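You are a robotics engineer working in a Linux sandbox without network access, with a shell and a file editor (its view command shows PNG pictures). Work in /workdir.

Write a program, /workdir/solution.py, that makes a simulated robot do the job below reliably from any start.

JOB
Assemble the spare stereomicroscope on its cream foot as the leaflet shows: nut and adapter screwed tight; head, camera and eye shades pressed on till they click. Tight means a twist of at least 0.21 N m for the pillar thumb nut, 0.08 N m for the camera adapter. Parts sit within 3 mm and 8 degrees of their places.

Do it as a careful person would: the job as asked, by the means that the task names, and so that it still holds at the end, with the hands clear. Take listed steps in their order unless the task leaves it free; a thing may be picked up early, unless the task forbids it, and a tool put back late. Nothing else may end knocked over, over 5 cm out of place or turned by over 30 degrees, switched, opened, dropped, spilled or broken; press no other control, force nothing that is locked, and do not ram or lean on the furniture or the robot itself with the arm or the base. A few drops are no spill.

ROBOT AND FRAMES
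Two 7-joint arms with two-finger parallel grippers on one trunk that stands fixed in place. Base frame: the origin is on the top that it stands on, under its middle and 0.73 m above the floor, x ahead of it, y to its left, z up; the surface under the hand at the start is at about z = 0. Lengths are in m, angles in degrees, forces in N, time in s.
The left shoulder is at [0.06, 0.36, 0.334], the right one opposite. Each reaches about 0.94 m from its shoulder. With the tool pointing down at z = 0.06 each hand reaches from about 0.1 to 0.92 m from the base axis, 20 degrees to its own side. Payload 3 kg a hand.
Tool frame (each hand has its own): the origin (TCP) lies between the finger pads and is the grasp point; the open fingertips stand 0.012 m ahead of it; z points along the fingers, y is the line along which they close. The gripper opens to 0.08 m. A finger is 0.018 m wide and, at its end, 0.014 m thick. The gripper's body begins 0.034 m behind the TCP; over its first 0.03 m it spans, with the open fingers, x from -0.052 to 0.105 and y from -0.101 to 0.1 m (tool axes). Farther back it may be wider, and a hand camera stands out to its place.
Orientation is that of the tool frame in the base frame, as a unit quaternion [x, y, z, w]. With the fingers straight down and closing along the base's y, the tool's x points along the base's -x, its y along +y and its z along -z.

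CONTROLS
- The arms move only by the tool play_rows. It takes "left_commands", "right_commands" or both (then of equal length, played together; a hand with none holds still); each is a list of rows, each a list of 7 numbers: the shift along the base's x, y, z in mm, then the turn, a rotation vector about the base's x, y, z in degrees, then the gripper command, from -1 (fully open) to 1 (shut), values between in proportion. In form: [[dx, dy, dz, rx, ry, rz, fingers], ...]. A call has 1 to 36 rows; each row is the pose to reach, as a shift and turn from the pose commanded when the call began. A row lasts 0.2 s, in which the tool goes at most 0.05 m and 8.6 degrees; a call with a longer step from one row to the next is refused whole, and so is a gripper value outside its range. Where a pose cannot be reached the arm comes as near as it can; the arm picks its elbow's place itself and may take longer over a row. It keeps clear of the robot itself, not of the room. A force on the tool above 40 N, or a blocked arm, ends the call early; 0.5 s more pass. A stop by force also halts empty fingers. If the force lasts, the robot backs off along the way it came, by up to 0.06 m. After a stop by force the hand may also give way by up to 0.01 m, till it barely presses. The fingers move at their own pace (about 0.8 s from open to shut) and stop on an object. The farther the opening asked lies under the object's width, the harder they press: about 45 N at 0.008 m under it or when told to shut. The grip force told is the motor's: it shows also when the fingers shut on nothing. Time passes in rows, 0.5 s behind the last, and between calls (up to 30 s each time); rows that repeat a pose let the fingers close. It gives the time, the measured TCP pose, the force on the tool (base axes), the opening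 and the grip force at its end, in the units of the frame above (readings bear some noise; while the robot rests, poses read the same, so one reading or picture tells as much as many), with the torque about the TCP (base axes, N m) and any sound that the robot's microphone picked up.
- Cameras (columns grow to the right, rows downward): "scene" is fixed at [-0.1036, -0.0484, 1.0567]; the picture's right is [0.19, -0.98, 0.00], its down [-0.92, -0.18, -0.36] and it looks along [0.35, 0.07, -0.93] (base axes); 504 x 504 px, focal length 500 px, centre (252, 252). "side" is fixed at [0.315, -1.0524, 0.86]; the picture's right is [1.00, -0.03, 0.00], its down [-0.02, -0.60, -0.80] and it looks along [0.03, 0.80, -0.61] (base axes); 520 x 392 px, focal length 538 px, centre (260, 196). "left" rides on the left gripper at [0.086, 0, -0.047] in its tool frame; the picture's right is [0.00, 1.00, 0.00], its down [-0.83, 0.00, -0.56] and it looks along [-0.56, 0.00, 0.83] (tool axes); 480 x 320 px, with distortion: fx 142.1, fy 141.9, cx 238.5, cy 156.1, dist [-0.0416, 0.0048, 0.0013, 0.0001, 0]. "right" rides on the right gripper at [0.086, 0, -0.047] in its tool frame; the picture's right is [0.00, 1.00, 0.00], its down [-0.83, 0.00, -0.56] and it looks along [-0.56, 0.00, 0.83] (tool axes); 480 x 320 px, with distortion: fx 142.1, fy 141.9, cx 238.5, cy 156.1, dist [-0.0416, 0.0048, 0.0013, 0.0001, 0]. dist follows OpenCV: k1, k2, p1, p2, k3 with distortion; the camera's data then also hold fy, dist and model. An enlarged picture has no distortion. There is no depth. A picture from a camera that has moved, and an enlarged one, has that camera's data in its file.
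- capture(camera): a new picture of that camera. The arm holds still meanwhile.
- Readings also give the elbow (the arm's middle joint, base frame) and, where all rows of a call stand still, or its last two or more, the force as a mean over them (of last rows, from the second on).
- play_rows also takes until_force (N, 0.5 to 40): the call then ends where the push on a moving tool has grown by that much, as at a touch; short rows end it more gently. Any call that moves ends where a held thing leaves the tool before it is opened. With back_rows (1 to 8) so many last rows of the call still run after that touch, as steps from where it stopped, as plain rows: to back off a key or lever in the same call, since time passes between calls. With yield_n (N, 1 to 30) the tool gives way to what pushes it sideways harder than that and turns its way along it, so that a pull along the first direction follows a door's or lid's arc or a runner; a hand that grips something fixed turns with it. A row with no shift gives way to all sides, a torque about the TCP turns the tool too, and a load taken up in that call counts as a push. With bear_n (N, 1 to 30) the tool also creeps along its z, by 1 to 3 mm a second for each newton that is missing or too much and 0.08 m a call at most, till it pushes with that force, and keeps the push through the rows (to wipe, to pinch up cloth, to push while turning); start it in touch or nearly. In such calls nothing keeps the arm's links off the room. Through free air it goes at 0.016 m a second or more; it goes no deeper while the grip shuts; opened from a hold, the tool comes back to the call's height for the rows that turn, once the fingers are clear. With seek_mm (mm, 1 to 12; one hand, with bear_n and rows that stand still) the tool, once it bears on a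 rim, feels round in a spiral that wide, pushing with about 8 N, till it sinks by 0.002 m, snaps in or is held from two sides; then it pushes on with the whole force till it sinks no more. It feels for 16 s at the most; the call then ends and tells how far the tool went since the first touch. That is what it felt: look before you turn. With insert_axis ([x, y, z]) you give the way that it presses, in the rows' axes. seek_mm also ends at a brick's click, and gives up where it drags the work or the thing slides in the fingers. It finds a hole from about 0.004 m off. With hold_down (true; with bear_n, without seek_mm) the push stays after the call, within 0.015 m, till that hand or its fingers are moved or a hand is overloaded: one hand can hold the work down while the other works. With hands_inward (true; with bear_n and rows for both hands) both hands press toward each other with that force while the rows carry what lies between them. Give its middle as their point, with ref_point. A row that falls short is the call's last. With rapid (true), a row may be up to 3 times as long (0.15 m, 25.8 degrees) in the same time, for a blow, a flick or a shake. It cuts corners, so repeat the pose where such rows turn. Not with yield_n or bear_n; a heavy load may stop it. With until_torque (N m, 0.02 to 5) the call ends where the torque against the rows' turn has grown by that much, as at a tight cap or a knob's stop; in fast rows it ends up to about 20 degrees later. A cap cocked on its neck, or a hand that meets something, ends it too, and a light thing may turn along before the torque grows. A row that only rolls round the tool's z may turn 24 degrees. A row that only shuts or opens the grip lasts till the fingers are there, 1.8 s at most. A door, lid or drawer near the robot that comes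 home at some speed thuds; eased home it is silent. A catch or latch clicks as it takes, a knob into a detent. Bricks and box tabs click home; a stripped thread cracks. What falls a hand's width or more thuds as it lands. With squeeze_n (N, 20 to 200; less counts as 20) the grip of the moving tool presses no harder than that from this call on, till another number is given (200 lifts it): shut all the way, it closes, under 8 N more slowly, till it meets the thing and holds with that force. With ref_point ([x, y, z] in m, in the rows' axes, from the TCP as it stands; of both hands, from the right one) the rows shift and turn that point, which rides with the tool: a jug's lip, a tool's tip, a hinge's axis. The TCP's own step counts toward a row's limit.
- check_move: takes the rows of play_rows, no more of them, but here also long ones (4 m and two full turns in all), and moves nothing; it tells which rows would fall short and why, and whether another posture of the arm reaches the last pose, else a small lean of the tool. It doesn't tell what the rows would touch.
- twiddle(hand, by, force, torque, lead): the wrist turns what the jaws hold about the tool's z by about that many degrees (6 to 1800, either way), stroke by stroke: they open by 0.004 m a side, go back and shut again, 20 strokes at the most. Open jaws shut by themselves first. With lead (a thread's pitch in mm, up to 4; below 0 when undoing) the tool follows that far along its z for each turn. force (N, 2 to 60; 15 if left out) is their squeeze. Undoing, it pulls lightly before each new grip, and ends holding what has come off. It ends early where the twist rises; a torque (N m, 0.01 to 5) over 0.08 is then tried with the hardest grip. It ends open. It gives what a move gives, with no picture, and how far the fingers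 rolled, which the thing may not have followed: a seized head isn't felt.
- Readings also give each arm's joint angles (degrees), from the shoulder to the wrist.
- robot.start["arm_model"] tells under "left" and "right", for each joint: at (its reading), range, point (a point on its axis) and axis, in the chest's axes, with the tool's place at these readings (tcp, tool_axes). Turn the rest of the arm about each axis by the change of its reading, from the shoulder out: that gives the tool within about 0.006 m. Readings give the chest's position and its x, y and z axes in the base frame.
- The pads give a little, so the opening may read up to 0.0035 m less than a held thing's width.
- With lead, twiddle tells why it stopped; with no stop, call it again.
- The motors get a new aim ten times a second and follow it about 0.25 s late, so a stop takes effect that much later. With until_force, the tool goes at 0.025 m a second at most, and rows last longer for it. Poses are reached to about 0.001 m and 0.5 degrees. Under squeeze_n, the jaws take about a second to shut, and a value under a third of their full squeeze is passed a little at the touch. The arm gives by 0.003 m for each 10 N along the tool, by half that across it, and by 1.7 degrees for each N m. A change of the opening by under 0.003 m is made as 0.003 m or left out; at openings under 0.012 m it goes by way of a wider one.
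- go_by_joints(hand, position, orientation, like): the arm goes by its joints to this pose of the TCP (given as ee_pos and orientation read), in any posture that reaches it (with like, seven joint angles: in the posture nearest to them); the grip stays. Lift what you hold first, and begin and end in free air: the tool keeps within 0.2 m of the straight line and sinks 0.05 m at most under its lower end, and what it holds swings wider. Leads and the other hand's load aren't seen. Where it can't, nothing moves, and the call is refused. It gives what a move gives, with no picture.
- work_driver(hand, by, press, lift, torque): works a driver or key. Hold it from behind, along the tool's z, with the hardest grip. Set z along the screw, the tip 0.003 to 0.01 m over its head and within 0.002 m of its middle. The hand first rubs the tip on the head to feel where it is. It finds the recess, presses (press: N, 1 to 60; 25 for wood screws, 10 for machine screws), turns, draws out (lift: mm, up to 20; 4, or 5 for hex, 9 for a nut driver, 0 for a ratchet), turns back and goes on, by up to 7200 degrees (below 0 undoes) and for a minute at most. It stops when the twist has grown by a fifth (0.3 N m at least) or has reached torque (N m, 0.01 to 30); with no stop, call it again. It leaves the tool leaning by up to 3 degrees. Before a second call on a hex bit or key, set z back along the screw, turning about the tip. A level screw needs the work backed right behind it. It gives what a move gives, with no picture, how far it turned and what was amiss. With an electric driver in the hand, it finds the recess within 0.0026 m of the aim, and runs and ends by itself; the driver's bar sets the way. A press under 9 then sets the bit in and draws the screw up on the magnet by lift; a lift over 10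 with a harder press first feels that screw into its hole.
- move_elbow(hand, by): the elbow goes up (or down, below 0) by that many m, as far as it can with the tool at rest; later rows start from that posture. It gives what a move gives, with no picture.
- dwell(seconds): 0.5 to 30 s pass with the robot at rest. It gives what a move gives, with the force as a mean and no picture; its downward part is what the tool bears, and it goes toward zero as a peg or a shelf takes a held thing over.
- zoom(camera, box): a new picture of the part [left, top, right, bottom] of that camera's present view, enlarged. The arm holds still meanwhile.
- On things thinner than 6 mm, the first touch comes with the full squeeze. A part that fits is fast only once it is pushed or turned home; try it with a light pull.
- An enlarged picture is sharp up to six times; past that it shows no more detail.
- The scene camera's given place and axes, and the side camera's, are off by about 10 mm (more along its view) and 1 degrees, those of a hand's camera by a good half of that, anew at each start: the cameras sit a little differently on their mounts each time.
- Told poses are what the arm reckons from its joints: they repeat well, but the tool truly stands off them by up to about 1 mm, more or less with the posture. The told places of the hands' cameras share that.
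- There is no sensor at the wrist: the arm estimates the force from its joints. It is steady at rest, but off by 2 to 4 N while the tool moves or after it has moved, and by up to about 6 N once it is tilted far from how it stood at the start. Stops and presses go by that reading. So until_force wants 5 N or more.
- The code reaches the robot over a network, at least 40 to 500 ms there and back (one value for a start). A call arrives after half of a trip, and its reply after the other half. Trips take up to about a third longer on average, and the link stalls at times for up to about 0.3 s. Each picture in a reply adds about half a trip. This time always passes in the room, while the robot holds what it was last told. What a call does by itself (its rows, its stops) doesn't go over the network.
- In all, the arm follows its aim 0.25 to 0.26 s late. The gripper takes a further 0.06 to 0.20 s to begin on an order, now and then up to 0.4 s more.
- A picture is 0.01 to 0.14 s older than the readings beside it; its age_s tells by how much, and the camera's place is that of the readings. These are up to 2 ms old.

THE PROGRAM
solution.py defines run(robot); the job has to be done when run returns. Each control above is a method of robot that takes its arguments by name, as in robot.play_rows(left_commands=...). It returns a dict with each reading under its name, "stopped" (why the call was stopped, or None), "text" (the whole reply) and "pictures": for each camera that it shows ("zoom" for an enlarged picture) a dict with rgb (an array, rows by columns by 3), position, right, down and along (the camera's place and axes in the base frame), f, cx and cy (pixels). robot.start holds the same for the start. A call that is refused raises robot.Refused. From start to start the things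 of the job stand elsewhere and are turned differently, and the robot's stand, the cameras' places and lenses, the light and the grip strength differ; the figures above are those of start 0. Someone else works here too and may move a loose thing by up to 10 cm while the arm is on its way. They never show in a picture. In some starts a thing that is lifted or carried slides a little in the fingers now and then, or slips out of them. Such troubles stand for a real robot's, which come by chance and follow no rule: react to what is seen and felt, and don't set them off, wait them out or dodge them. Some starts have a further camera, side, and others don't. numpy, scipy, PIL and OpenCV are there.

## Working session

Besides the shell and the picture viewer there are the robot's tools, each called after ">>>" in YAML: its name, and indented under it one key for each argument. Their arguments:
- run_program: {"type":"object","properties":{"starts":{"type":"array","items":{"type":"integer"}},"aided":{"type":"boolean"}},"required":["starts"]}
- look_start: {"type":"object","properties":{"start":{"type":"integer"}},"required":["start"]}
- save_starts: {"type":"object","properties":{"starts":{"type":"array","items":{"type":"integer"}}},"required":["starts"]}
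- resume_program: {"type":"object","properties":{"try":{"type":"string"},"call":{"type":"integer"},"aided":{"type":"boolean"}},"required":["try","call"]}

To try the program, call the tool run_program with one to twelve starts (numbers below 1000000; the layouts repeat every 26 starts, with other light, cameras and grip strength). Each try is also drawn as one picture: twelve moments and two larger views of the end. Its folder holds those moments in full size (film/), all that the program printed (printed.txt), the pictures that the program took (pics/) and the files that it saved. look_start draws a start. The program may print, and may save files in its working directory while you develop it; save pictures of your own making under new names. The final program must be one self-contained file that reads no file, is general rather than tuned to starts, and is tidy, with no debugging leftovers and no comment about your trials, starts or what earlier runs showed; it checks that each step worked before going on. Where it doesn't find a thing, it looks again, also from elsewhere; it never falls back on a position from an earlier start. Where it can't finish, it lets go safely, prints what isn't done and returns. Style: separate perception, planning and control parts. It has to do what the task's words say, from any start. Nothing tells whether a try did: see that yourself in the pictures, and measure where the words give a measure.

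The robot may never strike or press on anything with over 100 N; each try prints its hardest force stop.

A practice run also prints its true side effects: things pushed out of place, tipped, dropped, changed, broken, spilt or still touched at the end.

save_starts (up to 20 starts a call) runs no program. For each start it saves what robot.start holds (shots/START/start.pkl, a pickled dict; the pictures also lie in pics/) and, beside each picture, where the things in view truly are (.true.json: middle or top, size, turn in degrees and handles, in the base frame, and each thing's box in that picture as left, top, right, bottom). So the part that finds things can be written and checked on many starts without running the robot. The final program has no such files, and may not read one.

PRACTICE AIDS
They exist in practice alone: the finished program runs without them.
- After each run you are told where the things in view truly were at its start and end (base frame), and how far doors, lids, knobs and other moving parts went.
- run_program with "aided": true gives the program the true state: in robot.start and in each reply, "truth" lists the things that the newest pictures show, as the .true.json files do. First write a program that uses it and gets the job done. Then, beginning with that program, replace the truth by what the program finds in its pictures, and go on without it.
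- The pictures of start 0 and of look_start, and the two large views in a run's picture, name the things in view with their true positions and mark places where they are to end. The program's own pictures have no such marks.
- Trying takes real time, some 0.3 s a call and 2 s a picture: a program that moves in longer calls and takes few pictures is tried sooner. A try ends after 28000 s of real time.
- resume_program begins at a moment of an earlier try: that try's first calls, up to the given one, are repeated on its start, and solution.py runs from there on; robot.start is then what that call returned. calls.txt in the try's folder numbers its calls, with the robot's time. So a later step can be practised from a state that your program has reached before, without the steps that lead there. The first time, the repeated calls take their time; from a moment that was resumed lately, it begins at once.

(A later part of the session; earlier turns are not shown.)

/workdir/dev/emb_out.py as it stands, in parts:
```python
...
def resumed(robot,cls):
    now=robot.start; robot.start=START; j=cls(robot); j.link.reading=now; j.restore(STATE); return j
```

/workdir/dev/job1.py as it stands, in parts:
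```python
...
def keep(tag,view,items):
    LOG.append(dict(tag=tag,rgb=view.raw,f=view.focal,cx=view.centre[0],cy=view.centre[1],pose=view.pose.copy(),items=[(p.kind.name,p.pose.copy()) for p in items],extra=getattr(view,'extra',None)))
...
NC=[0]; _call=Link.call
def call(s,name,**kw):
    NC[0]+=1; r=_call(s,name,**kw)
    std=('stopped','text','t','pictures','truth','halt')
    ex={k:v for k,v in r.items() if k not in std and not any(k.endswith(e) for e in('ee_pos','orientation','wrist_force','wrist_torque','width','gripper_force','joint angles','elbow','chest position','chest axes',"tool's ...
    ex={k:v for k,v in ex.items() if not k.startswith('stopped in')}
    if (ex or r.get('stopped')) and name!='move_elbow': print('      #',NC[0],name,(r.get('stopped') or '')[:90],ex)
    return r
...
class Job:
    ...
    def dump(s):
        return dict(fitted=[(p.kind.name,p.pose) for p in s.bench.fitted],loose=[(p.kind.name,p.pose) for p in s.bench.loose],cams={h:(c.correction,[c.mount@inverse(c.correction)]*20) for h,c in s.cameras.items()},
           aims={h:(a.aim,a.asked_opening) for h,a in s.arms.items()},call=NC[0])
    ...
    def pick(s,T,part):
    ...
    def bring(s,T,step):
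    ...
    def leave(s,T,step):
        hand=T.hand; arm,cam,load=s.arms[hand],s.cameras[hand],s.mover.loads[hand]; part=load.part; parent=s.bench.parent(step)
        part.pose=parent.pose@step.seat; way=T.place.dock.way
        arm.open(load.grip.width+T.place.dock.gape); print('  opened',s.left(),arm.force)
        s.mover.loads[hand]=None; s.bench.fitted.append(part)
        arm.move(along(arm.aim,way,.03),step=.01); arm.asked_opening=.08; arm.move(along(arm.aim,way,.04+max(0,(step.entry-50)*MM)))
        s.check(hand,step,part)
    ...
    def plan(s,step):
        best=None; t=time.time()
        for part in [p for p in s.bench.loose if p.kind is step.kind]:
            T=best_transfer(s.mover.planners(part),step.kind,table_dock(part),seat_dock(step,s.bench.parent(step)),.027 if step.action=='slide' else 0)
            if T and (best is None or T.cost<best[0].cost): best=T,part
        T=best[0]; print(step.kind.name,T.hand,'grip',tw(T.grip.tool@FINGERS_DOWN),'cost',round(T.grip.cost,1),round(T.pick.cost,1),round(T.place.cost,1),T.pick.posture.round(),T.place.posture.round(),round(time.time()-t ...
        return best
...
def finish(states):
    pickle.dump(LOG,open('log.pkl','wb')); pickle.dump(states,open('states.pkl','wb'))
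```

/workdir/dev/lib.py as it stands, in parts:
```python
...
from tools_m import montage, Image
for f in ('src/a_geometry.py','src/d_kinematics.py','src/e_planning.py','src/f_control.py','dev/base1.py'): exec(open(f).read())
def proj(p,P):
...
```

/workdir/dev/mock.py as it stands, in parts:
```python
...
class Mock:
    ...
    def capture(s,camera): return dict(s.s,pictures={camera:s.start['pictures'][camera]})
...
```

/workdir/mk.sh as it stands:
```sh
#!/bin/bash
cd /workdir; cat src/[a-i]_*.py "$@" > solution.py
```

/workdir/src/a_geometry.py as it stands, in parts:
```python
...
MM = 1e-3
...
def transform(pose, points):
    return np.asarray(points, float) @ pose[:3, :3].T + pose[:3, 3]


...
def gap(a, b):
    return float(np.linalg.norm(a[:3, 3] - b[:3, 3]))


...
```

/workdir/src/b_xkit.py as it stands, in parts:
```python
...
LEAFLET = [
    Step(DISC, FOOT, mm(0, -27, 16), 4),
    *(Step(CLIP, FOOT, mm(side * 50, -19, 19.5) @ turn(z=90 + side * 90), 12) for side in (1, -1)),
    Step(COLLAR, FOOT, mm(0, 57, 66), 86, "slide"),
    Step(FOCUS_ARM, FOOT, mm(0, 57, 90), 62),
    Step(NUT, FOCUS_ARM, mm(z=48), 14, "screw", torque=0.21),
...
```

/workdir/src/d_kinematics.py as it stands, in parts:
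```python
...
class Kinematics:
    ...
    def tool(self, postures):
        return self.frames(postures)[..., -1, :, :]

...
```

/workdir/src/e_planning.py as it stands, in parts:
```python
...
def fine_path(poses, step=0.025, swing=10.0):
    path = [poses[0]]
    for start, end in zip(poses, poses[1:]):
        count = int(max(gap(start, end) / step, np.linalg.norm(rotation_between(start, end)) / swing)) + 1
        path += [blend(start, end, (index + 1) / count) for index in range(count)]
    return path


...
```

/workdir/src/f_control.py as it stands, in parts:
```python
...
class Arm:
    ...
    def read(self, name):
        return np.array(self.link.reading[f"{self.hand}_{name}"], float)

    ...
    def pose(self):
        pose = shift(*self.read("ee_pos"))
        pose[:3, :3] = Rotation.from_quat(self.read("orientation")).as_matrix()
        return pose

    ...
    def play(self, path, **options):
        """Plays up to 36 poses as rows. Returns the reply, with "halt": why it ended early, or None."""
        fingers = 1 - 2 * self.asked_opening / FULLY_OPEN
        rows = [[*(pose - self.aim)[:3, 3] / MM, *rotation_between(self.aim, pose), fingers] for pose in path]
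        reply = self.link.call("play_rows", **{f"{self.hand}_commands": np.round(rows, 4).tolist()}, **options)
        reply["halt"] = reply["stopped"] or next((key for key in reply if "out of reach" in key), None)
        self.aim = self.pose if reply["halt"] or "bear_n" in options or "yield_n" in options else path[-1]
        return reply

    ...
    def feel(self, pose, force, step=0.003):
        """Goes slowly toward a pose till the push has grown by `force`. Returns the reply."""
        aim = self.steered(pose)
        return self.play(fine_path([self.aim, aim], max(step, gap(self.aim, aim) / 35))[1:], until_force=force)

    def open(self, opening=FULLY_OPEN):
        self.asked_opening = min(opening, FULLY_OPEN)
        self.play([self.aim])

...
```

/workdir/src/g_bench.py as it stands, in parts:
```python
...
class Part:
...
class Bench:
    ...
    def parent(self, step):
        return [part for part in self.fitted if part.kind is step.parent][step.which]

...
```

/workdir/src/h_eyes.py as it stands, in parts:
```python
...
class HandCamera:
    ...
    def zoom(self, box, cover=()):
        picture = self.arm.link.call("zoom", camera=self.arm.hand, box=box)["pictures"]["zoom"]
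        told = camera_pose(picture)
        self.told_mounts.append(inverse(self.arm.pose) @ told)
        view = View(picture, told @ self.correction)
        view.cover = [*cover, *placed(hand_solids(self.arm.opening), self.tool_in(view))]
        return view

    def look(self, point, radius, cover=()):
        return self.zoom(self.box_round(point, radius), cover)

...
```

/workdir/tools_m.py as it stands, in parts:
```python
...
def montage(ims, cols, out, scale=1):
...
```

```bash
cd /workdir && cat src/g_bench.py src/h_eyes.py src/i_mover.py; cat dev/job1.py dev/emb.py dev/exp1.py dev/show.py dev/mock.py
```

```text
# ======================================================================================
# Planning: what is on the bench, and how a part gets from one place to another
# ======================================================================================

@dataclass(eq=False)
class Part:
    kind: Kind
    pose: np.ndarray

    @property
    def centre(self):
        return transform(self.pose, self.kind.centre)

    @property
    def solids(self):
        return placed(self.kind.solids, self.pose)

    @property
    def blocks(self):
        return [Block(s.at @ shift(z=(s.top + s.bottom) / 2), s.core, s.radius, (s.top - s.bottom) / 2)
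                for s in self.solids if s.top - s.bottom > 0.5 * MM]


@dataclass
class Bench:
    room: list = field(default_factory=robot_stand)
    fitted: list = field(default_factory=list)      # the foot, and the parts on it in their order
    loose: list = field(default_factory=list)

    @property
    def foot(self):
        return self.fitted[0]

    def parts(self, without=None):
        return [part for part in self.fitted + self.loose if part is not without]

    def blocks(self, without=None):
        return self.room + [block for part in self.parts(without) for block in part.blocks]

    def parent(self, step):
        return [part for part in self.fitted if part.kind is step.parent][step.which]

    def carry_along(self, part, pose):
        """Moves a fitted part to where it was seen, and the rest of the assembly with it."""
        change = pose @ inverse(part.pose)
        for other in self.fitted:
            other.pose = change @ other.pose


@dataclass
class Dock:
    """A place where a part is taken or left: its equivalent poses, and the straight way out of it."""
    poses: list
    way: np.ndarray
    length: float
    gape: float             # how much wider than the part the fingers are there


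def table_dock(part):
    return Dock([part.pose @ t for t in part.kind.turns()], UP, 0.1, 14 * MM)


def seat_dock(step, parent):
    seat = parent.pose @ step.seat
    return Dock([seat @ t for t in step.kind.turns()], seat[:3, 2], step.entry * MM + 0.06, 8 * MM)


@dataclass
class Approach:
    """How one arm comes to a dock with a certain grip."""
    cost: float
    dock: Dock
    choice: int             # which of the dock's poses
    posture: np.ndarray     # at the far end of the way


@dataclass
class Transfer:
    hand: str
    grip: Grip
    pick: Approach
    place: Approach

    @property
    def cost(self):
        return self.grip.cost + self.pick.cost + self.place.cost


def along(pose, way, length):
    return shift(*way * length) @ pose


def best_approach(planner, grip, dock, depth=0.0):
    """The least awkward way to bring a grip to within `depth` of a dock, or None."""
    balls = hand_balls(min(grip.width + dock.gape, FULLY_OPEN))
    body, fingers = balls[:len(HAND_BALLS)], balls[len(HAND_BALLS):]
    lengths = np.linspace(dock.length, depth, 7)
    options = []
    for choice, pose in enumerate(dock.poses):
        tool = pose @ grip.tool
        if tool[2, 2] > 0.3 or planner.hand_clearance(along(tool, dock.way, depth), balls) < 0.2 * MM:
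            continue
        path = [along(tool, dock.way, length) for length in lengths]
        body_room = planner.hand_clearance(path, body).min()
        finger_room = planner.hand_clearance(path[:-1] + [along(tool, dock.way, depth + 5 * MM)], fingers).min()
        if body_room > 3 * MM and finger_room > 1.5 * MM:
            options.append((4 * shortfall(body_room, 0.025) + 3 * shortfall(finger_room, 0.008), choice, path))
    best = None
    for crowding, choice, path in sorted(options, key=lambda option: option[0]):
        if best and crowding > best.cost - 0.1:
            break
        for posture in planner.natural_postures(path[0]):
            postures = planner.foresee(posture, path)
            cost = np.inf if postures is None else crowding + planner.strain(postures) + (posture[6] / 200) ** 2
            if cost < (best.cost if best else np.inf):
                best = Approach(float(cost), dock, choice, posture)
    return best


def best_transfer(planners, kind, source, target, depth=0.0):
    """The hand and the grip that suit both docks best, or None."""
    best = None
    for grip in sorted(kind.grips, key=lambda grip: grip.cost):
        for hand, planner in planners.items():
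            if best and grip.cost > best.cost - 1:
                return best
            pick = best_approach(planner, grip, source)
            place = pick and best_approach(planner, grip, target, depth)
            if place and (best is None or Transfer(hand, grip, pick, place).cost < best.cost):
                best = Transfer(hand, grip, pick, place)
    return best

# ======================================================================================
# Perception: the hand cameras
# ======================================================================================

PALM = rod("robot", 1, -100, -34, core=(29, 100))
PAD = rod("robot", 1, -11, 12.5, core=(9, 6.3))
KNUCKLE = rod("robot", 1, -36, -9, core=(10, 13))


def hand_solids(opening):
    return [PALM] + [solid.moved(shift(y=side * (opening / 2 + offset)))
                     for side in (1, -1) for solid, offset in ((PAD, 7 * MM), (KNUCKLE, 20 * MM))]


class HandCamera:
    """Takes enlarged pictures, and corrects the pose that is told with them by what calibration found."""

    def __init__(self, arm):
        self.arm = arm
        self.lens = arm.link.robot.start["pictures"][arm.hand]
        self.told_mounts = [inverse(arm.pose) @ camera_pose(self.lens)]
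        self.correction = np.eye(4)

    @property
    def mount(self):
        """The camera's pose in the tool frame."""
        first = self.told_mounts[0]
        return nudged(first, np.mean([twist_between(first, m) for m in self.told_mounts], axis=0)) @ self.correction

    def box_round(self, point, radius):
        """The part of the present picture that holds a ball."""
        x, y, z = transform(inverse(self.arm.pose @ self.mount), point)
        if z < 0.01:
            raise Trouble("the place to look at is behind the camera")
        square = min((x * x + y * y) / z ** 2, 4.0)
        bend = 1 + self.lens["dist"][0] * square + self.lens["dist"][1] * square ** 2
        middle = (self.lens["cx"], self.lens["cy"]) + self.lens["f"] * bend * np.array([x, y]) / z
        size = np.array(self.lens["rgb"].shape[1::-1])
        half = np.clip(radius * self.lens["f"] / z * np.sqrt(1 + square) / size[1], 1 / 12, 1 / 2) * size
        middle = np.clip(middle, half, size - half)
        return [int(round(edge)) for edge in (*middle - half, *middle + half)]

    def zoom(self, box, cover=()):
        picture = self.arm.link.call("zoom", camera=self.arm.hand, box=box)["pictures"]["zoom"]
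        told = camera_pose(picture)
        self.told_mounts.append(inverse(self.arm.pose) @ told)
        view = View(picture, told @ self.correction)
        view.cover = [*cover, *placed(hand_solids(self.arm.opening), self.tool_in(view))]
        return view

    def look(self, point, radius, cover=()):
        return self.zoom(self.box_round(point, radius), cover)

    def tool_in(self, view):
        return view.pose @ inverse(self.mount)

    def aimed(self, point, distance, bearing, slant, lean):
        """The tool pose from which the camera sees a point from `slant` off the vertical, with the tool at `lean`."""
        pose = turn(z=bearing) @ turn(y=-lean) @ FINGERS_DOWN
        back = (turn(z=bearing) @ turn(y=-slant))[:3, 2]
        pose[:3, 3] = point + distance * back - (pose @ self.mount)[:3, 3]
        return pose

    def calibrate(self, views, foot):
        """Finds the correction under which the foot stands in one place on the table in all the views."""
        fits = [refine([view], foot.kind.solids, view.foot, (8, 8, 15, 2, 2, 2)) for view in views]
        sightings = [(view.pose @ inverse(self.correction), inverse(view.pose) @ fit.pose,
                      np.linalg.cholesky(np.linalg.inv(np.linalg.inv(fit.information + np.eye(6)) + SIGHTING_SPREAD)).T)
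                     for view, fit in zip(views, fits)]

        def unpack(x):
            return nudged(np.eye(4), x[:6]), foot.pose @ shift(*x[6:8]) @ turn(z=np.degrees(x[8]))

        def misses(x):
            correction, place = unpack(x)
            return np.concatenate([weight @ twist_between(told @ correction @ seen, place)
                                   for told, seen, weight in sightings] + [x[:6] / MOUNT_SPREAD])

        result = least_squares(misses, np.zeros(9), loss="soft_l1", x_scale=0.01)
        self.correction, foot.pose = unpack(result.x)
        for view, (told, seen, _) in zip(views, sightings):
            view.pose = told @ self.correction
            view.foot = foot.pose
        return fits, np.abs(result.fun[:-6]).reshape(-1, 6).max(axis=1)


SIGHTING_SPREAD = np.diag(np.array([0.3 * MM] * 3 + [np.radians(0.08)] * 3) ** 2)
MOUNT_SPREAD = np.array([6 * MM, 6 * MM, 10 * MM] + [np.radians(0.8)] * 3)

# ======================================================================================
# Control: taking the arms through the room
# ======================================================================================

@dataclass
class Load:
    part: Part
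    grip: Grip
    in_tool: np.ndarray     # the part's pose in the tool frame


def other_hand(hand):
    return HANDS[1 - HANDS.index(hand)]


class Mover:
    """Routes one arm at a time through free air; the other one is parked meanwhile."""

    def __init__(self, link, bench):
        self.link, self.bench = link, bench
        self.arms = {hand: Arm(link, hand) for hand in HANDS}
        self.loads = {hand: None for hand in HANDS}

    def planner(self, hand, without=None, other_parked=True):
        other = self.arms[other_hand(hand)]
        frames = other.kinematics.frames(PARKED if other_parked else other.posture)
        gripper = hand_balls(FULLY_OPEN)[::3]
        centres = np.vstack([link_centres(frames, other.kinematics.side), carried(frames[-1], gripper)])
        posts = [post(x, y, r, z - r, z + r) for (x, y, z), r in zip(centres, np.append(LINK_RADII, gripper[:, 3]))]
        return Planner(self.arms[hand].kinematics, self.bench.blocks(without) + posts)

    def planners(self, without=None):
        return {hand: self.planner(hand, without) for hand in HANDS}

    def balls(self, hand):
        balls, load = hand_balls(self.arms[hand].opening), self.loads[hand]
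        if load is None:
            return balls
        hull = transform(load.in_tool, load.part.kind.hull[::len(load.part.kind.hull) // 40 + 1])
        return np.vstack([balls, np.column_stack([hull, np.full(len(hull), 3 * MM)])])

    def route(self, hand, posture):
        arm = self.arms[hand]
        path = self.planner(hand, other_parked=False).route(arm.posture, posture, self.balls(hand))
        if path is None:
            raise Trouble(f"the {hand} arm has no free way")
        arm.follow(path)
        if np.abs(arm.posture - posture).max() > 10:
            q0 = arm.posture
            self.link.call("move_elbow", hand=hand, by=0.2)
            print("     elbow", (q0 - posture).round(), (arm.posture - posture).round())

    def park(self, hand):
        if gap(self.arms[hand].pose, self.arms[hand].kinematics.tool(PARKED)) > 0.03:
            self.route(hand, PARKED)

    def travel(self, hand, posture):
        self.park(other_hand(hand))
        self.route(hand, posture)

    def visit(self, hand, poses):
        """Goes to the least awkward of some tool poses in free air. Tells whether one could be reached."""
        planner, options = self.planner(hand), []
        for pose in poses:
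            if planner.hand_clearance(pose, self.balls(hand)) > 0.025:
                options += [(planner.strain(posture[None]) + np.abs(posture - self.arms[hand].posture).max() / 200, posture)
                            for posture in planner.natural_postures(pose)]
        for cost, posture in sorted(options, key=lambda option: option[0])[:3]:
            self.park(other_hand(hand))
            if cost < 5 and self.planner(hand, other_parked=False).route(self.arms[hand].posture, posture, self.balls(hand)):
                self.route(hand, posture)
                return True
        return False
import pickle,time,base64,zlib
np.set_printoptions(suppress=True,linewidth=220,precision=2)
def tw(T): t=twist_between(np.eye(4),T); return np.append(t[:3]/MM,np.degrees(t[3:])).round(1)
KINDS=[FOOT,DISC,CLIP,COLLAR,FOCUS_ARM,NUT,WHEEL,LIGHT,OBJECTIVE,ZOOM_RING,HEAD,ADAPTER,CAMERA,EYEPIECE,SHADE]
KN={k.name:k for k in KINDS}
LOG=[]
def keep(tag,view,items):
    LOG.append(dict(tag=tag,rgb=view.raw,f=view.focal,cx=view.centre[0],cy=view.centre[1],pose=view.pose.copy(),items=[(p.kind.name,p.pose.copy()) for p in items],extra=getattr(view,'extra',None)))
_vi=View.__init__
def _init(s,picture,pose,cover=()): _vi(s,picture,pose,cover); s.raw=picture['rgb']
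View.__init__=_init
NC=[0]; _call=Link.call
def call(s,name,**kw):
    NC[0]+=1; r=_call(s,name,**kw)
    std=('stopped','text','t','pictures','truth','halt')
    ex={k:v for k,v in r.items() if k not in std and not any(k.endswith(e) for e in('ee_pos','orientation','wrist_force','wrist_torque','width','gripper_force','joint angles','elbow','chest position','chest axes',"tool's z of",'of its own','mean force'))}
    ex={k:v for k,v in ex.items() if not k.startswith('stopped in')}
    if (ex or r.get('stopped')) and name!='move_elbow': print('      #',NC[0],name,(r.get('stopped') or '')[:90],ex)
    return r
Link.call=call
class Job:
    def __init__(s,robot):
        s.link=Link(robot); s.bench=Bench(); s.mover=Mover(s.link,s.bench); s.arms=s.mover.arms; s.cameras={h:HandCamera(a) for h,a in s.arms.items()}
    def dump(s):
        return dict(fitted=[(p.kind.name,p.pose) for p in s.bench.fitted],loose=[(p.kind.name,p.pose) for p in s.bench.loose],cams={h:(c.correction,[c.mount@inverse(c.correction)]*20) for h,c in s.cameras.items()},
           aims={h:(a.aim,a.asked_opening) for h,a in s.arms.items()},call=NC[0])
    def restore(s,d):
        s.bench.fitted=[Part(KN[n],p) for n,p in d['fitted']]; s.bench.loose=[Part(KN[n],p) for n,p in d['loose']]
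        for h in HANDS: s.cameras[h].correction,s.cameras[h].told_mounts=d['cams'][h]; s.arms[h].aim,s.arms[h].asked_opening=d['aims'][h]
        NC[0]=d['call']
    def calibrate(s,hand):
        cam,foot,views=s.cameras[hand],s.bench.foot,[]
        for bearing,slant,lean,dist in ((0,25,0,.28),(-70,45,5,.27),(-140,25,0,.28),(180,40,15,.25),(140,25,0,.22),(70,45,5,.27)):
            if not s.mover.visit(hand,[cam.aimed(foot.centre-(0,0,.03),d,bearing+b,slant,lean) for d in (dist,dist+.05) for b in (0,-20,20)]): print('no view',bearing); continue
            v=cam.look(foot.centre-(0,0,.02),.12); first=not views
            poses=[shift(*v.pose[:3,2]*d*MM)@foot.pose@turn(z=a) for d in ((-18,-9,0,9,18) if first else (-6,0,6)) for a in ((-4,-2,0,2,4) if first else (0,))]
            v.foot=search(v,FOOT.solids,poses,.025).pose; views.append(v); cam.calibrate(views,foot)
        fits,miss=cam.calibrate(views,foot)
        for v in views: keep('cal',v,[foot])
        print(hand,tw(cam.correction),foot.pose[:2,3]*1000,heading(foot.pose),np.array([f.support for f in fits]),miss)
    def cover(s,hand,without):
        load=s.mover.loads[hand]; c=[x for p in s.bench.parts(without) if np.linalg.norm(p.centre-without.centre)<.2 for x in p.solids]
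        if load and load.part is not without: c+=placed(load.part.kind.solids,s.arms[hand].pose@load.in_tool)
        return c
    def pick(s,T,part):
        hand,grip=T.hand,T.grip; arm,cam=s.arms[hand],s.cameras[hand]
        arm.asked_opening=min(grip.width+T.pick.dock.gape,.08)
        s.mover.travel(hand,T.pick.posture)
        v1=cam.look(part.centre,part.kind.radius+.02,s.cover(hand,part))
        f=relocate([v1],part,(5,5,.3,.1,.1,5),reach=.015,swings=(0,) if not part.kind.period and part.pose[2,2]>.9 else range(-12,13,4))
        print('  look1',tw(inverse(part.pose)@f.pose),round(f.support,2)); part.pose=f.pose; keep('pick1',v1,[part])
        tool=lambda: table_dock(part).poses[T.pick.choice]@grip.tool
        over=transform(part.pose,part.kind.hull)[:,2].max()-tool()[2,3]+.028
        arm.move(along(tool(),UP,over))
        v2=cam.look(part.centre,part.kind.radius+.008,s.cover(hand,part))
        f=relocate([v1,v2],part,(3,3,.5,.2,.2,3))
        print('  look2',tw(inverse(part.pose)@f.pose),round(f.support,2),'lag',tw(inverse(arm.aim)@arm.pose)); part.pose=f.pose; keep('pick2',v2,[part])
        arm.move(arm.steered(along(tool(),UP,over-.008)))
        print('  lag',tw(inverse(along(tool(),UP,over-.008))@arm.pose))
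        r=arm.feel(tool(),8,.005)
        print('  down',bool(r['halt']),tw(inverse(tool())@arm.pose),arm.force)
        if r['halt']: raise Trouble('touched')
        before=arm.pose
        arm.close(60)
        print('  closed',arm.opening,grip.width,arm.read('gripper_force'),tw(inverse(before)@arm.pose),arm.force)
        in_tool=inverse(before)@table_dock(part).poses[T.pick.choice]
        s.bench.loose.remove(part); s.mover.loads[hand]=Load(part,grip,in_tool)
        arm.move(along(arm.aim,UP,.1))
        s.in_hand(hand,cam.look(transform(arm.pose@in_tool,part.kind.centre),part.kind.radius+.01),False)
    def in_hand(s,hand,view,take=True):
        load,cam=s.mover.loads[hand],s.cameras[hand]; tool=cam.tool_in(view); part=load.part; part.pose=tool@load.in_tool
        cover=view.cover; view.cover=placed(hand_solids(s.arms[hand].opening),tool)
        loose=relocate([view],part,(3,1,3,1,6,1),tool); tight=relocate([view],part,(.5,.7,.5,.3,.7,.3),tool); view.cover=cover
        print('  in hand loose',tw(inverse(tool)@loose.pose@inverse(load.in_tool)),round(loose.support,2),'tight',tw(inverse(tool)@tight.pose@inverse(load.in_tool)),round(tight.support,2))
        if take: load.in_tool=inverse(tool)@tight.pose
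        view.extra=(hand,tool,s.arms[hand].opening); keep('hand',view,[part])
    def bring(s,T,step):
        hand=T.hand; arm,cam,load=s.arms[hand],s.cameras[hand],s.mover.loads[hand]; parent=s.bench.parent(step)
        s.mover.travel(hand,T.place.posture)
        seat=lambda: seat_dock(step,parent).poses[T.place.choice]
        s.tool=tool=lambda h: seat()@mm(z=h)@inverse(load.in_tool)
        s.left=lambda: tw(inverse(seat())@arm.pose@load.in_tool)
        v1=cam.look(parent.centre,parent.kind.radius+.01,s.cover(hand,parent))
        f=relocate([v1],parent,(3,3,1,.3,.3,2),parent.pose,reach=.006,swings=(-3,0,3) if parent.kind.period else (0,))
        print('  parent1',tw(inverse(parent.pose)@f.pose),round(f.support,2)); parent.pose=f.pose; keep('par1',v1,[parent])
        arm.move(tool(step.entry+16))
        mouth=transform(seat(),(0,0,step.entry*MM-.01)); top=transform(arm.pose@load.in_tool,load.part.kind.centre)
        v2=cam.look((mouth+top)/2,load.part.kind.radius+.02,s.cover(hand,parent)); s.in_hand(hand,v2)
        f=relocate([v1,v2],parent,(2,2,1,.3,.3,2),parent.pose)
        print('  parent2',tw(inverse(parent.pose)@f.pose),round(f.support,2)); parent.pose=f.pose; keep('par2',v2,[parent])
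        for h in (9,4): arm.move(arm.steered(tool(step.entry+h))); print('  at',h,s.left(),arm.force)
    def leave(s,T,step):
        hand=T.hand; arm,cam,load=s.arms[hand],s.cameras[hand],s.mover.loads[hand]; part=load.part; parent=s.bench.parent(step)
        part.pose=parent.pose@step.seat; way=T.place.dock.way
        arm.open(load.grip.width+T.place.dock.gape); print('  opened',s.left(),arm.force)
        s.mover.loads[hand]=None; s.bench.fitted.append(part)
        arm.move(along(arm.aim,way,.03),step=.01); arm.asked_opening=.08; arm.move(along(arm.aim,way,.04+max(0,(step.entry-50)*MM)))
        s.check(hand,step,part)
    def check(s,hand,step,part):
        cam=s.cameras[hand]; parent=s.bench.parent(step)
        v=cam.look(part.centre,part.kind.radius+.025,s.cover(hand,part))
        f=relocate([v],part,(2,2,3,1,1,4),part.pose,reach=.006,axes=((0,1,0),(0,0,1)) if False else ((1,0,0),(0,1,0)))
        print('  CHECK',tw(inverse(part.pose)@f.pose),round(f.support,2)); keep('check',v,s.bench.fitted)
    def plan(s,step):
        best=None; t=time.time()
        for part in [p for p in s.bench.loose if p.kind is step.kind]:
            T=best_transfer(s.mover.planners(part),step.kind,table_dock(part),seat_dock(step,s.bench.parent(step)),.027 if step.action=='slide' else 0)
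            if T and (best is None or T.cost<best[0].cost): best=T,part
        T=best[0]; print(step.kind.name,T.hand,'grip',tw(T.grip.tool@FINGERS_DOWN),'cost',round(T.grip.cost,1),round(T.pick.cost,1),round(T.place.cost,1),T.pick.posture.round(),T.place.posture.round(),round(time.time()-t,1),'s')
        return best
def start0(j):
    j.bench.room+=[box((-1,.04+.41+.19,0),(1.5,2,2)),box((.485+.24,-2,0),(2,2,2)),box((0,-.22,-.2),(.3,.22,0.003),shift(.51,.03)@turn(y=-55))]
    P=lambda k,x,y,a=0,o=np.eye(4): Part(k,mm(x,y)@turn(z=a)@o)
    j.bench.fitted=[P(FOOT,371,78,-73)]
    j.bench.loose=[P(DISC,323,276),P(CLIP,454,213,159,mm(-13.5)),P(CLIP,402,358,-118,mm(-13.5)),P(COLLAR,403,270,-174),P(FOCUS_ARM,448,479,-96,mm(y=47.4)),P(WHEEL,335,396),P(WHEEL,258,377),P(LIGHT,198,-97),P(OBJECTIVE,211,-288),
      P(ZOOM_RING,323,-235),P(EYEPIECE,196,0),P(EYEPIECE,431,-185),P(NUT,227,194),P(HEAD,295,-129,-80,mm(y=9.5)),P(ADAPTER,120,-105,119,mm(z=14.2)@turn(y=-90)@mm(z=-20.5)),P(CAMERA,407,-371),P(SHADE,451,-121),P(SHADE,557,-221)]
def finish(states):
    pickle.dump(LOG,open('log.pkl','wb')); pickle.dump(states,open('states.pkl','wb'))
import sys,pickle,base64,zlib,glob,numpy as np
d=glob.glob(f'/workdir/runs/{int(sys.argv[1]):03d}_*')[0]; st=pickle.load(open(d+'/states.pkl','rb')); key=int(sys.argv[2]); n=int(d.split('start')[-1])
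s=pickle.load(open(f'/workdir/shots/{n%26 if n%26<13 else 0}/start.pkl','rb'))
for p in s['pictures'].values(): p['rgb']=np.zeros_like(p['rgb'])
open('/workdir/dev/emb_out.py','w').write(f"STATE,START=pickle.loads(zlib.decompress(base64.b64decode({base64.b64encode(zlib.compress(pickle.dumps((st[key],s))))!r})))\n"+'''
def resumed(robot,cls):
    now=robot.start; robot.start=START; j=cls(robot); j.link.reading=now; j.restore(STATE); return j
''')
print(d,'call',st[key]['call'])
def run(robot):
    j=resumed(robot,Job); states={}; NC[0]=197
    A=j.arms['right']; A.aim=A.pose
    def tr():
        r=robot.capture(camera='right'); return [t['yaw'] for t in r['truth'] if t['name'] in('microscope foot','focus arm','pillar thumb nut')]
    def tq(): return float(A.read('wrist_torque')@A.pose[:3,2])
    A.move(along(A.aim,UP,.003)@turn(z=-40)); A.close(200); T0=A.aim; P0=A.pose; out=[]
    for a in list(range(10,50,10))+list(range(50,130,3)):
        r=A.play([T0@turn(z=a)]); out.append(f"{tw(inverse(P0)@A.pose)[5]:.0f}: {tq():.2f} {tr()}")
    print(' | '.join(out))
import sys,os,pickle,glob; sys.path.insert(0,'/workdir'); os.chdir('/workdir')
from tools_m import montage, Image
for f in sorted(glob.glob('src/[a-i]_*.py')): exec(open(f).read())
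np.set_printoptions(suppress=True,linewidth=220,precision=2)
KN={k.name:k for k in list(globals().values()) if isinstance(k,Kind)}
def tw(T): t=twist_between(np.eye(4),T); return np.append(t[:3]/MM,np.degrees(t[3:])).round(1)
def overlay(e,scale=1,gain=1.3,label=True):
    v=View(e,e['pose']); im=cv2.resize(np.clip(255*(e['rgb']/255*gain)**.75,0,255).astype('u1'),None,fx=scale,fy=scale,interpolation=cv2.INTER_CUBIC)
    parts=[Part(KN[n],p) for n,p in e['items']]
    for p in parts:
        v.cover=[s for o in parts if o is not p for s in o.solids]
        for u,w in (v.outline(p.kind.solids,p.pose,9)[1]*scale).astype(int): im[w:w+2,u:u+2]=(255,0,0)
    if label: cv2.putText(im,e['tag'],(4,14),0,.5,(255,255,0),1)
    return im
def load(run): return pickle.load(open(glob.glob(f'runs/{int(run):03d}_*')[0]+'/log.pkl','rb'))
if __name__=='__main__' and len(sys.argv)>2:
    L=load(sys.argv[1]); tags=sys.argv[2].split(',')
    sel=[dict(e,tag=f"{i} {e['tag']}") for i,e in enumerate(L) if e['tag'] in tags or tags==['all'] or str(i) in tags]
    sel=eval('sel['+(sys.argv[3] if len(sys.argv)>3 else ':')+']'); cols=int(sys.argv[4]) if len(sys.argv)>4 else 4; sc=float(sys.argv[5]) if len(sys.argv)>5 else 1
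    print(len(L),len(sel)); montage([overlay(e,sc) for e in sel[:24]],cols,'m.png')
import pickle,json,glob,sys,runpy,numpy as np,os
from scipy.spatial.transform import Rotation
G=runpy.run_path('/workdir/solution.py')
class Mock:
    class Refused(Exception): pass
    def __init__(s,i):
        s.start=pickle.load(open(f'/workdir/shots/{i}/start.pkl','rb')); seen={}
        for f in glob.glob(f'/workdir/shots/{i}/pics/*.true.json'):
            for t in json.load(open(f))['things']: seen[(t['name'],tuple(t['centre']))]=t
        order=[(t['name'],tuple(t['centre'])) for t in json.load(open(f'/workdir/shots/{i}/pics/000_scene.true.json'))['things']]
        s.start['truth']=[seen.pop(k) for k in order]+list(seen.values()); s.s=dict(s.start); s.k={h:G['Kinematics'](h,s.start) for h in('left','right')}; s.n=0
    def setq(s,h,q):
        T=s.k[h].tool(np.array(q)); s.s=dict(s.s); s.s[h+'_joint angles']=list(q); s.s[h+'_ee_pos']=list(T[:3,3]); s.s[h+'_orientation']=list(Rotation.from_matrix(T[:3,:3]).as_quat()); return s.s
    def go_by_joints(s,hand,position,orientation,like): s.n+=1; return s.setq(hand,like)
    def play_rows(s,left_commands=None,right_commands=None,**kw):
        for h,rows in(('left',left_commands),('right',right_commands)):
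            if rows:
                q=np.array(s.s[h+'_joint angles'])[None]; T0=s.k[h].tool(q[0])
                for r in rows:
                    T=G['turn'](*r[3:6])@T0; T[:3,3]=T0[:3,3]+np.array(r[:3])/1000; q,_=s.k[h].track(q,T)
                s.setq(h,q[0]); s.s[h+'_width']=.04*(1-rows[-1][6])
        return s.s
    def move_elbow(s,hand,by):
        q=np.array(s.s[hand+'_joint angles']); n=G['Planner'].natural_postures(type('o',(),{'kinematics':s.k[hand]}),s.k[hand].tool(q))
        return s.setq(hand,min(n,key=lambda p:abs(p[6]-q[6]))) if n else s.s
    def zoom(s,camera,box): return dict(s.s,pictures={'zoom':s.start['pictures'][camera]})
    def capture(s,camera): return dict(s.s,pictures={camera:s.start['pictures'][camera]})
    def __getattr__(s,n): return lambda **kw: s.s
os.makedirs('/tmp/mock',exist_ok=True); os.chdir('/tmp/mock')
m=Mock(int(sys.argv[1])); G['run'](m); print('joint moves',m.n)
```

View /workdir/start0/pics/000_scene.png

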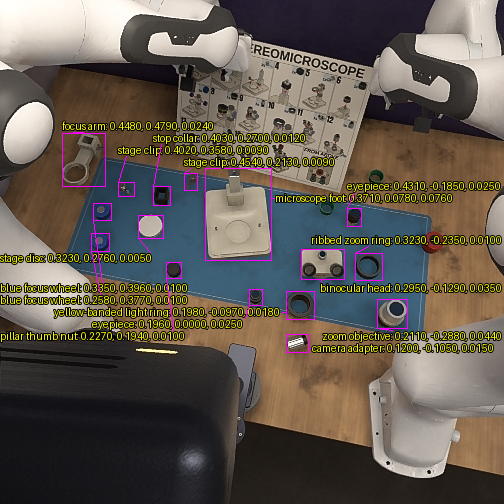

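```bash
cd /workdir && ls runs; ls runs/001*/ runs/001*/pics | head -50; ls runs/002*/pics | head -40; cat tools_m.py; cat runs/012*/printed.txt | head -80
```

```text
002_start0
003_start0
004_start2
005_start2
006_start0
007_start0
008_start0
009_start0
010_start0
011_start0
012_start0
013_start0
014_start0
015_start0
000_left.json
000_left.png
000_right.json
000_right.png
000_scene.json
000_scene.png
000_side.json
000_side.png
002_scene.json
002_scene.png
003_zoom.json
003_zoom.png
004_zoom.json
004_zoom.png
005_zoom.json
005_zoom.png
006_zoom.json
006_zoom.png
007_zoom.json
007_zoom.png
import sys, pickle, numpy as np
from PIL import Image
def montage(ims, cols, out, scale=1):
    ims=[Image.fromarray(i) if isinstance(i,np.ndarray) else i for i in ims]
    if scale!=1: ims=[i.resize((int(i.width*scale),int(i.height*scale)),Image.LANCZOS) for i in ims]
    w=max(i.width for i in ims);h=max(i.height for i in ims)
    rows=(len(ims)+cols-1)//cols
    M=Image.new('RGB',(w*cols,h*rows))
    for k,i in enumerate(ims): M.paste(i,((k%cols)*w,(k//cols)*h))
    M.save(out)
== step 3 call 124
stop collar left grip [ 0.  0. 26.  0. 45.  0.] cost 2.2 0.0 1.4 [ 46.   2. -38. 154.  33.  65.  17.] [ 57. -15. -22. 155.  85.  22.  63.] 0.2 s
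     elbow [ 20.  -1. -10.   0.  -8.   1.  11.] [ 20.  -1. -10.  -0.  -8.   1.  11.]
     elbow [-33.  -0.  33.   0.  -1.  -1.   1.] [-33.  -0.  33.   0.  -1.  -0.   1.]
  look1 [ 1.3 -0.4  0.   0.  -0.  -0.4] 0.63
  look2 [ 0.2  0.  -0.3  0.1 -0.  -0.1] 0.54 lag [ 0.7 -0.2  0.2  0.1  0.2 -0.4]
  lag [-0.1 -0.1 -0.1 -0.2  0.1 -0.2]
  down False [-0.3 -0.3  0.2  0.1 -0.1  0.4] [ 0.1 -1.8  2.4]
      # 135 play_rows  {'left_mean force': [0.74, -1.9, 2.22], 'right_mean force': [-0.63, -1.15, 0.57]}
  closed 0.0299 0.030600000000000002 44.9 [-0.  -0.3 -0.  -0.1 -0.1 -0. ] [ 0.8 -1.9  2.2]
  in hand loose [-0.3 -0.4 -0.3 -0.4 -0.  -0.8] 0.53 tight [-0.3 -0.4 -0.3  0.1 -0.  -0.1] 0.44
     elbow [-32.   1.  31.  -0.   3.   7.   0.] [-32.   1.  31.  -0.   3.   7.   0.]
  parent1 [-0.9 -1.1  0.2  0.1 -0.   0.1] 0.69
  in hand loose [-0.5 -0.4 -0.3 -0.9  0.1 -1.3] 0.55 tight [-0.4 -0.3 -0.3  0.   0.  -0.1] 0.49
  parent2 [ 0.5  0.   0.3  0.1 -0.1 -0. ] 0.64
  at 9 [ 0.3  0.  95.4  0.3 -0.1  0.2] [-1.1 -0.7  0.6]
  at 4 [ 0.2  0.3 89.6 -0.1  0.1 -0.1] [ 0.3  0.3 -0.7]
      # 145 play_rows stopped in row 15 (left hand): the force on the tool changed by as much as was asked; the  {}
  felt True [-0.3 -1.5 67.  -0.3  0.  -0.2] [ 1.7 -1.   0.1]
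      # 146 play_rows  {'left_mean force': [0.28, -0.95, -0.16], 'right_mean force': [-0.38, -0.85, -0.25]}
  opened [-0.3 -0.2 66.8 -0.3  0.  -0.2] [-0.4 -1.  -0.3]
  CHECK [-0.1  0.9 -0.8 -0.2  0.4  0.1] 0.78
== step 4 call 149
focus arm left grip [  0. -36.  33.   0.  -0.  90.] cost 0.0 0.0 1.3 [ 11.   1. -28. 153.   1.  26. -23.] [ 42. -13.  -2. 147.  -1.  46.  57.] 0.0 s
     elbow [-15.  -0.  15.   0.  -1.  -0.   1.] [-15.  -0.  15.   0.  -1.  -0.   1.]
  look1 [ 0.3 -0.9 -0.1 -0.  -0.  -0.1] 0.59
  look2 [ 0.2 -0.2 -0.3 -0.1 -0.   0.1] 0.6 lag [ 1.8  0.1  0.2 -0.1 -0.  -0.4]
  lag [ 0.4 -0.2  0.2 -0.1 -0.1  0.1]
  down False [-0.2 -0.1  0.2 -0.1 -0.1  0.1] [-0.3 -0.1  0. ]
      # 157 play_rows  {'left_mean force': [0.52, -0.01, 0.58], 'right_mean force': [-0.15, -0.23, 0.28]}
  closed 0.0299 0.0296 45.1 [ 0.   0.1 -0.2  0.5 -0.1 -0. ] [ 0.9 -0.1  0.8]
  in hand loose [-0.5 -0.2  0.1 -0.3 -0.2  0. ] 0.59 tight [-0.4 -0.1  0.1 -0.  -0.1  0. ] 0.57
     elbow [-22.  -1.  23.   0.   8.   0.  -5.] [-23.  -1.  23.   0.   8.   0.  -5.]
  parent1 [-0.3  0.4  0.4 -0.   0.1 -0.2] 0.71
  in hand loose [-0.4 -0.   0.4 -0.1  0.1 -0. ] 0.58 tight [-0.3 -0.   0.2 -0.  -0.1 -0. ] 0.57
  parent2 [-0.1 -0.1  0.  -0.1  0.1  0.1] 0.74
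  at 9 [-0.5  0.2 71.6  0.2  0.3  0.1] [-0.9  0.  -2.3]
  at 4 [-0.3 -0.4 65.3 -0.5 -0.1  0.1] [-1.3  0.2 -1.9]
      # 167 play_rows stopped in row 20 (left hand): the force on the tool changed by as much as was asked; the  {}
  felt True [ 0.5  1.2 29.4  0.  -0.3 -0.2] [ 0.8 -0.1 -1.7]
      # 168 play_rows  {'left_mean force': [0.48, 0.35, 0.04], 'right_mean force': [0.02, -0.68, 0.0]}
  opened [ 0.5  0.  30.7  0.  -0.3 -0.2] [-0.1  0.3  0.9]
  CHECK [ 0.8  0.2 -1.2  0.3 -0.3 -0.1] 0.56
== step 5 call 171
pillar thumb nut right grip [ 0.   0.  16.5  0.   0.   0. ] cost 0.0 0.1 0.1 [ 72.  24.   2. 121.  -1.  35.  59.] [ 56.  13.  -5. 118.   1.  49.  49.] 0.1 s
     elbow [11. -1. -5. -0. -4.  0.  6.] [11. -0. -5. -0. -4.  0.  6.]
     elbow [-20.   2.  20.  -1. -15.   2.  10.] [-20.   2.  20.  -1. -15.   2.  10.]
  look1 [ 0.5  0.8 -0.   0.   0.   0. ] 0.47
  look2 [ 0.6  0.  -1.5 -0.   0.2  0. ] 0.64 lag [ 0.5  1.  -0.2  0.8 -0.  -0.5]
  lag [-0.5 -0.3  0.4 -0.2 -0.5 -0.1]
  down False [-0.3  0.6 -0.4 -0.2  0.1  0.1] [-0.1 -0.6  1.9]
      # 181 play_rows  {'left_mean force': [0.2, 0.06, -0.19], 'right_mean force': [-0.02, -0.61, 1.85]}
  closed 0.0304 0.031 45.0 [ 0.1 -0.2  0.2  0.   0.   0. ] [ 0.  -0.6  1.8]
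  in hand loose [ 0.6  0.7 -0.5 -0.1  0.6  0. ] 0.6 tight [ 0.3  0.6 -0.3 -0.   0.4  0. ] 0.57
     elbow [-20.   1.  21.  -1.  -6.   1.   4.] [-20.   1.  21.  -1.  -7.   1.   4.]
  parent1 [ 0.1  1.9 -0.7  0.1  0.   0.2] 0.46
  in hand loose [ 0.4  0.7 -0.4 -0.2  0.6  0. ] 0.55 tight [ 0.2  0.7 -0.2 -0.   0.   0. ] 0.52
  parent2 [ 0.1 -0.  -0.1  0.1 -0.  -0.1] 0.43
  at 9 [-0.3  0.1 23.7  0.   0.1  0.3] [-0.8 -0.7  0.5]
  at 4 [-0.4 -0.2 17.9 -0.1 -0.  -0.2] [-0.3 -0.5  1.8]
      # 191 play_rows stopped in row 7 (right hand): the force on the tool changed by as much as was asked; the  {}
  felt True [ 0.6 -0.2  7.8 -0.1 -0.  -0.2] [ 0.  -1.3  0.9]
      # 192 twiddle  {'left_mean force': [0.39, 0.19, -0.11], 'right_mean force': [-0.36, -1.81, 1.29], 'fingers rolled': 720.0, 'strokes': 5}
 [-0.9 -0.1  4.2 -0.2 -1.  -0.4] 0.0476 [ 38.5  19.8  13.  120.5  -8.   39.8  55.9] [-0.3 -2.   1.7] [ 0.38 -0.19 -0.02]
      # 194 twiddle  {'left_mean force': [0.43, 0.27, -0.22], 'right_mean force': [-0.58, -0.65, 1.14], 'fingers rolled': 720.0, 'strokes': 5}
 [-0.3 -0.3 -0.1 -0.1 -0.9 -1.3] 0.0476 [ 39.1  20.2  12.3 120.5  -7.6  39.2  56.3] [-0.7 -0.8  1.2] [ 0.14 -0.08  0.02]
      # 196 twiddle  {'left_mean force': [0.53, 0.33, -0.15], 'right_mean force': [0.42, -0.26, 0.65], 'fingers rolled': 720.0, 'strokes': 5}
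 [-0.6 -0.4 -3.7 -0.4 -1.2 -1.7] 0.0476 [ 39.9  20.5  11.6 120.6  -8.2  38.8  57.3] [ 0.4 -0.4  0.7] [ 0.18 -0.09  0.04]
      # 198 twiddle the twist at the wrist rose to the torque asked for {'left_mean force': [0.23, -0.03, 0.0], 'right_mean force': [-0.14, -1.03, 0.37], 'fingers rolled': 54.0, 'strokes': 3}
 [ -0.2  -0.8  -4.   -0.6   0.1 112.6] 0.0476 [ 21.6  23.6  30.3 119.5 -18.8  41.5 -50.1] [-0.3 -0.9  0.3] [ 0.21 -0.11  0.07]
      # 200 play_rows  {'left_mean force': [0.25, -0.01, -0.02], 'right_mean force': [-0.2, -0.91, 0.32]}
  opened [ -0.2  -0.8  -4.1  -0.6   0.1 112.6] [-0.2 -0.9  0.3]
  CHECK [-0.8 -0.6 -1.8  0.1 -0.3 -0. ] 0.63ls: cannot access 'runs/001*/': No such file or directory
ls: cannot access 'runs/001*/pics': No such file or directory
```

```bash
cd /workdir && for r in runs/00[2-7]*; do echo $r $(ls $r/pics/*.png | wc -l); done; python -c "
from tools_m import *
import glob
montage([Image.open(f) for f in sorted(glob.glob('runs/002_start0/pics/*zoom.png'))],3,'m.png')
"
```

```text
runs/002_start0 10
runs/003_start0 20
runs/004_start2 22
runs/005_start2 4
runs/006_start0 4
runs/007_start0 45
```

View /workdir/m.png

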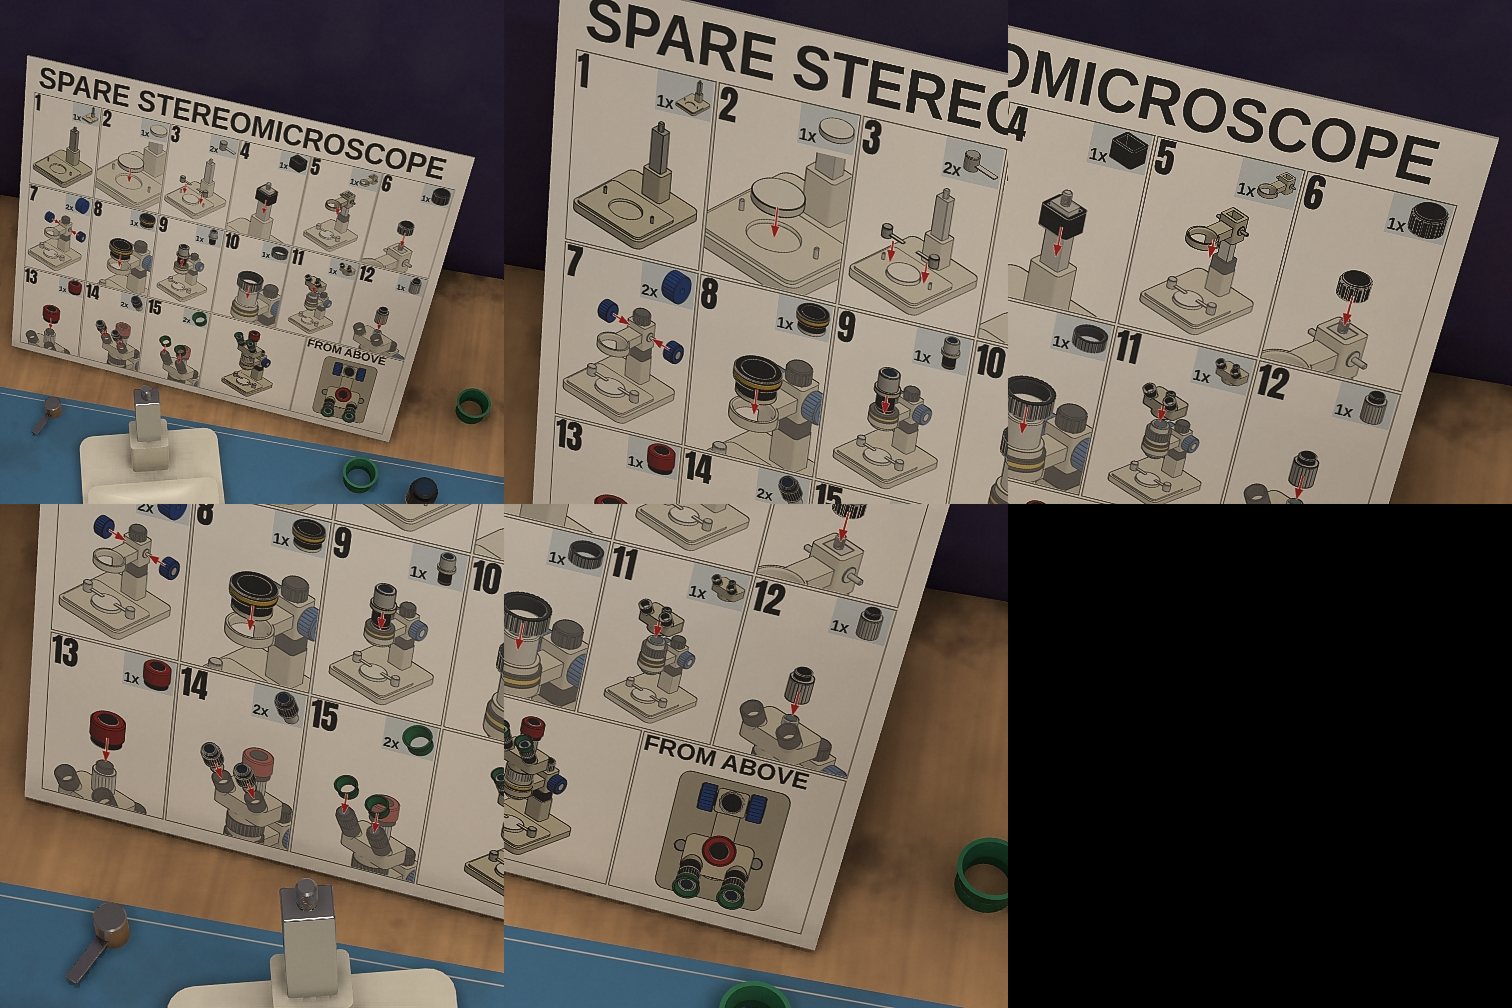

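```bash
cd /workdir && python - <<'E'
import re
p='src/i_mover.py'; s=open(p).read()
s=s.replace('''        if np.abs(arm.posture - posture).max() > 10:
            q0 = arm.posture
            self.link.call("move_elbow", hand=hand, by=0.2)
            print("     elbow", (q0 - posture).round(), (arm.posture - posture).round())
''','')
open(p,'w').write(s)
p='src/f_control.py'; s=open(p).read()
s=s.replace('''        self.aim = self.pose if reply["halt"] or "bear_n" in options or "yield_n" in options else path[-1]
''','''        if "bear_n" in options or "yield_n" in options or (reply["halt"] and "until_force" not in options):
            self.aim = self.pose
        elif reply["halt"]:
            self.aim = min(fine_path([self.aim, *path], 0.2 * MM), key=lambda pose: gap(pose, self.pose))
        else:
            self.aim = path[-1]
''')
open(p,'w').write(s)
E
cat > dev/exp1.py <<'E'
def tr(robot,hand,*names):
    NC[0]+=1; r=robot.capture(camera='scene'); print('   truth',[(t['name'][:12],t['centre'],t['yaw'],t['size']) for t in r['truth'] if any(n in t['name'] for n in names)])
def run(robot):
    j=resumed(robot,Job); states={}
    try:
        for i in range(6,11):
            states[i]=j.dump(); print('== step',i,'call',NC[0]); step=LEAFLET[i]
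            T,part=j.plan(step); j.pick(T,part); j.bring(T,step); arm=j.arms[T.hand]
            r=arm.feel(j.tool(-4),7,.002); print('  felt',bool(r['halt']),j.left(),arm.force)
            keep('in',j.cameras[T.hand].look(transform(arm.pose@j.mover.loads[T.hand].in_tool,part.kind.centre),part.kind.radius+.02),[Part(part.kind,arm.pose@j.mover.loads[T.hand].in_tool),j.bench.parent(step)])
            if j.left()[2]>4:
                r=arm.feel(j.tool(-4),12,.002); print('  felt',bool(r['halt']),j.left(),arm.force)
            j.leave(T,step)
        states[11]=j.dump()
    finally: finish(states)
E
python dev/emb.py 12 6 && ./mk.sh dev/job1.py dev/emb_out.py dev/exp1.py
```

```text
/workdir/runs/012_start0 call 203
```

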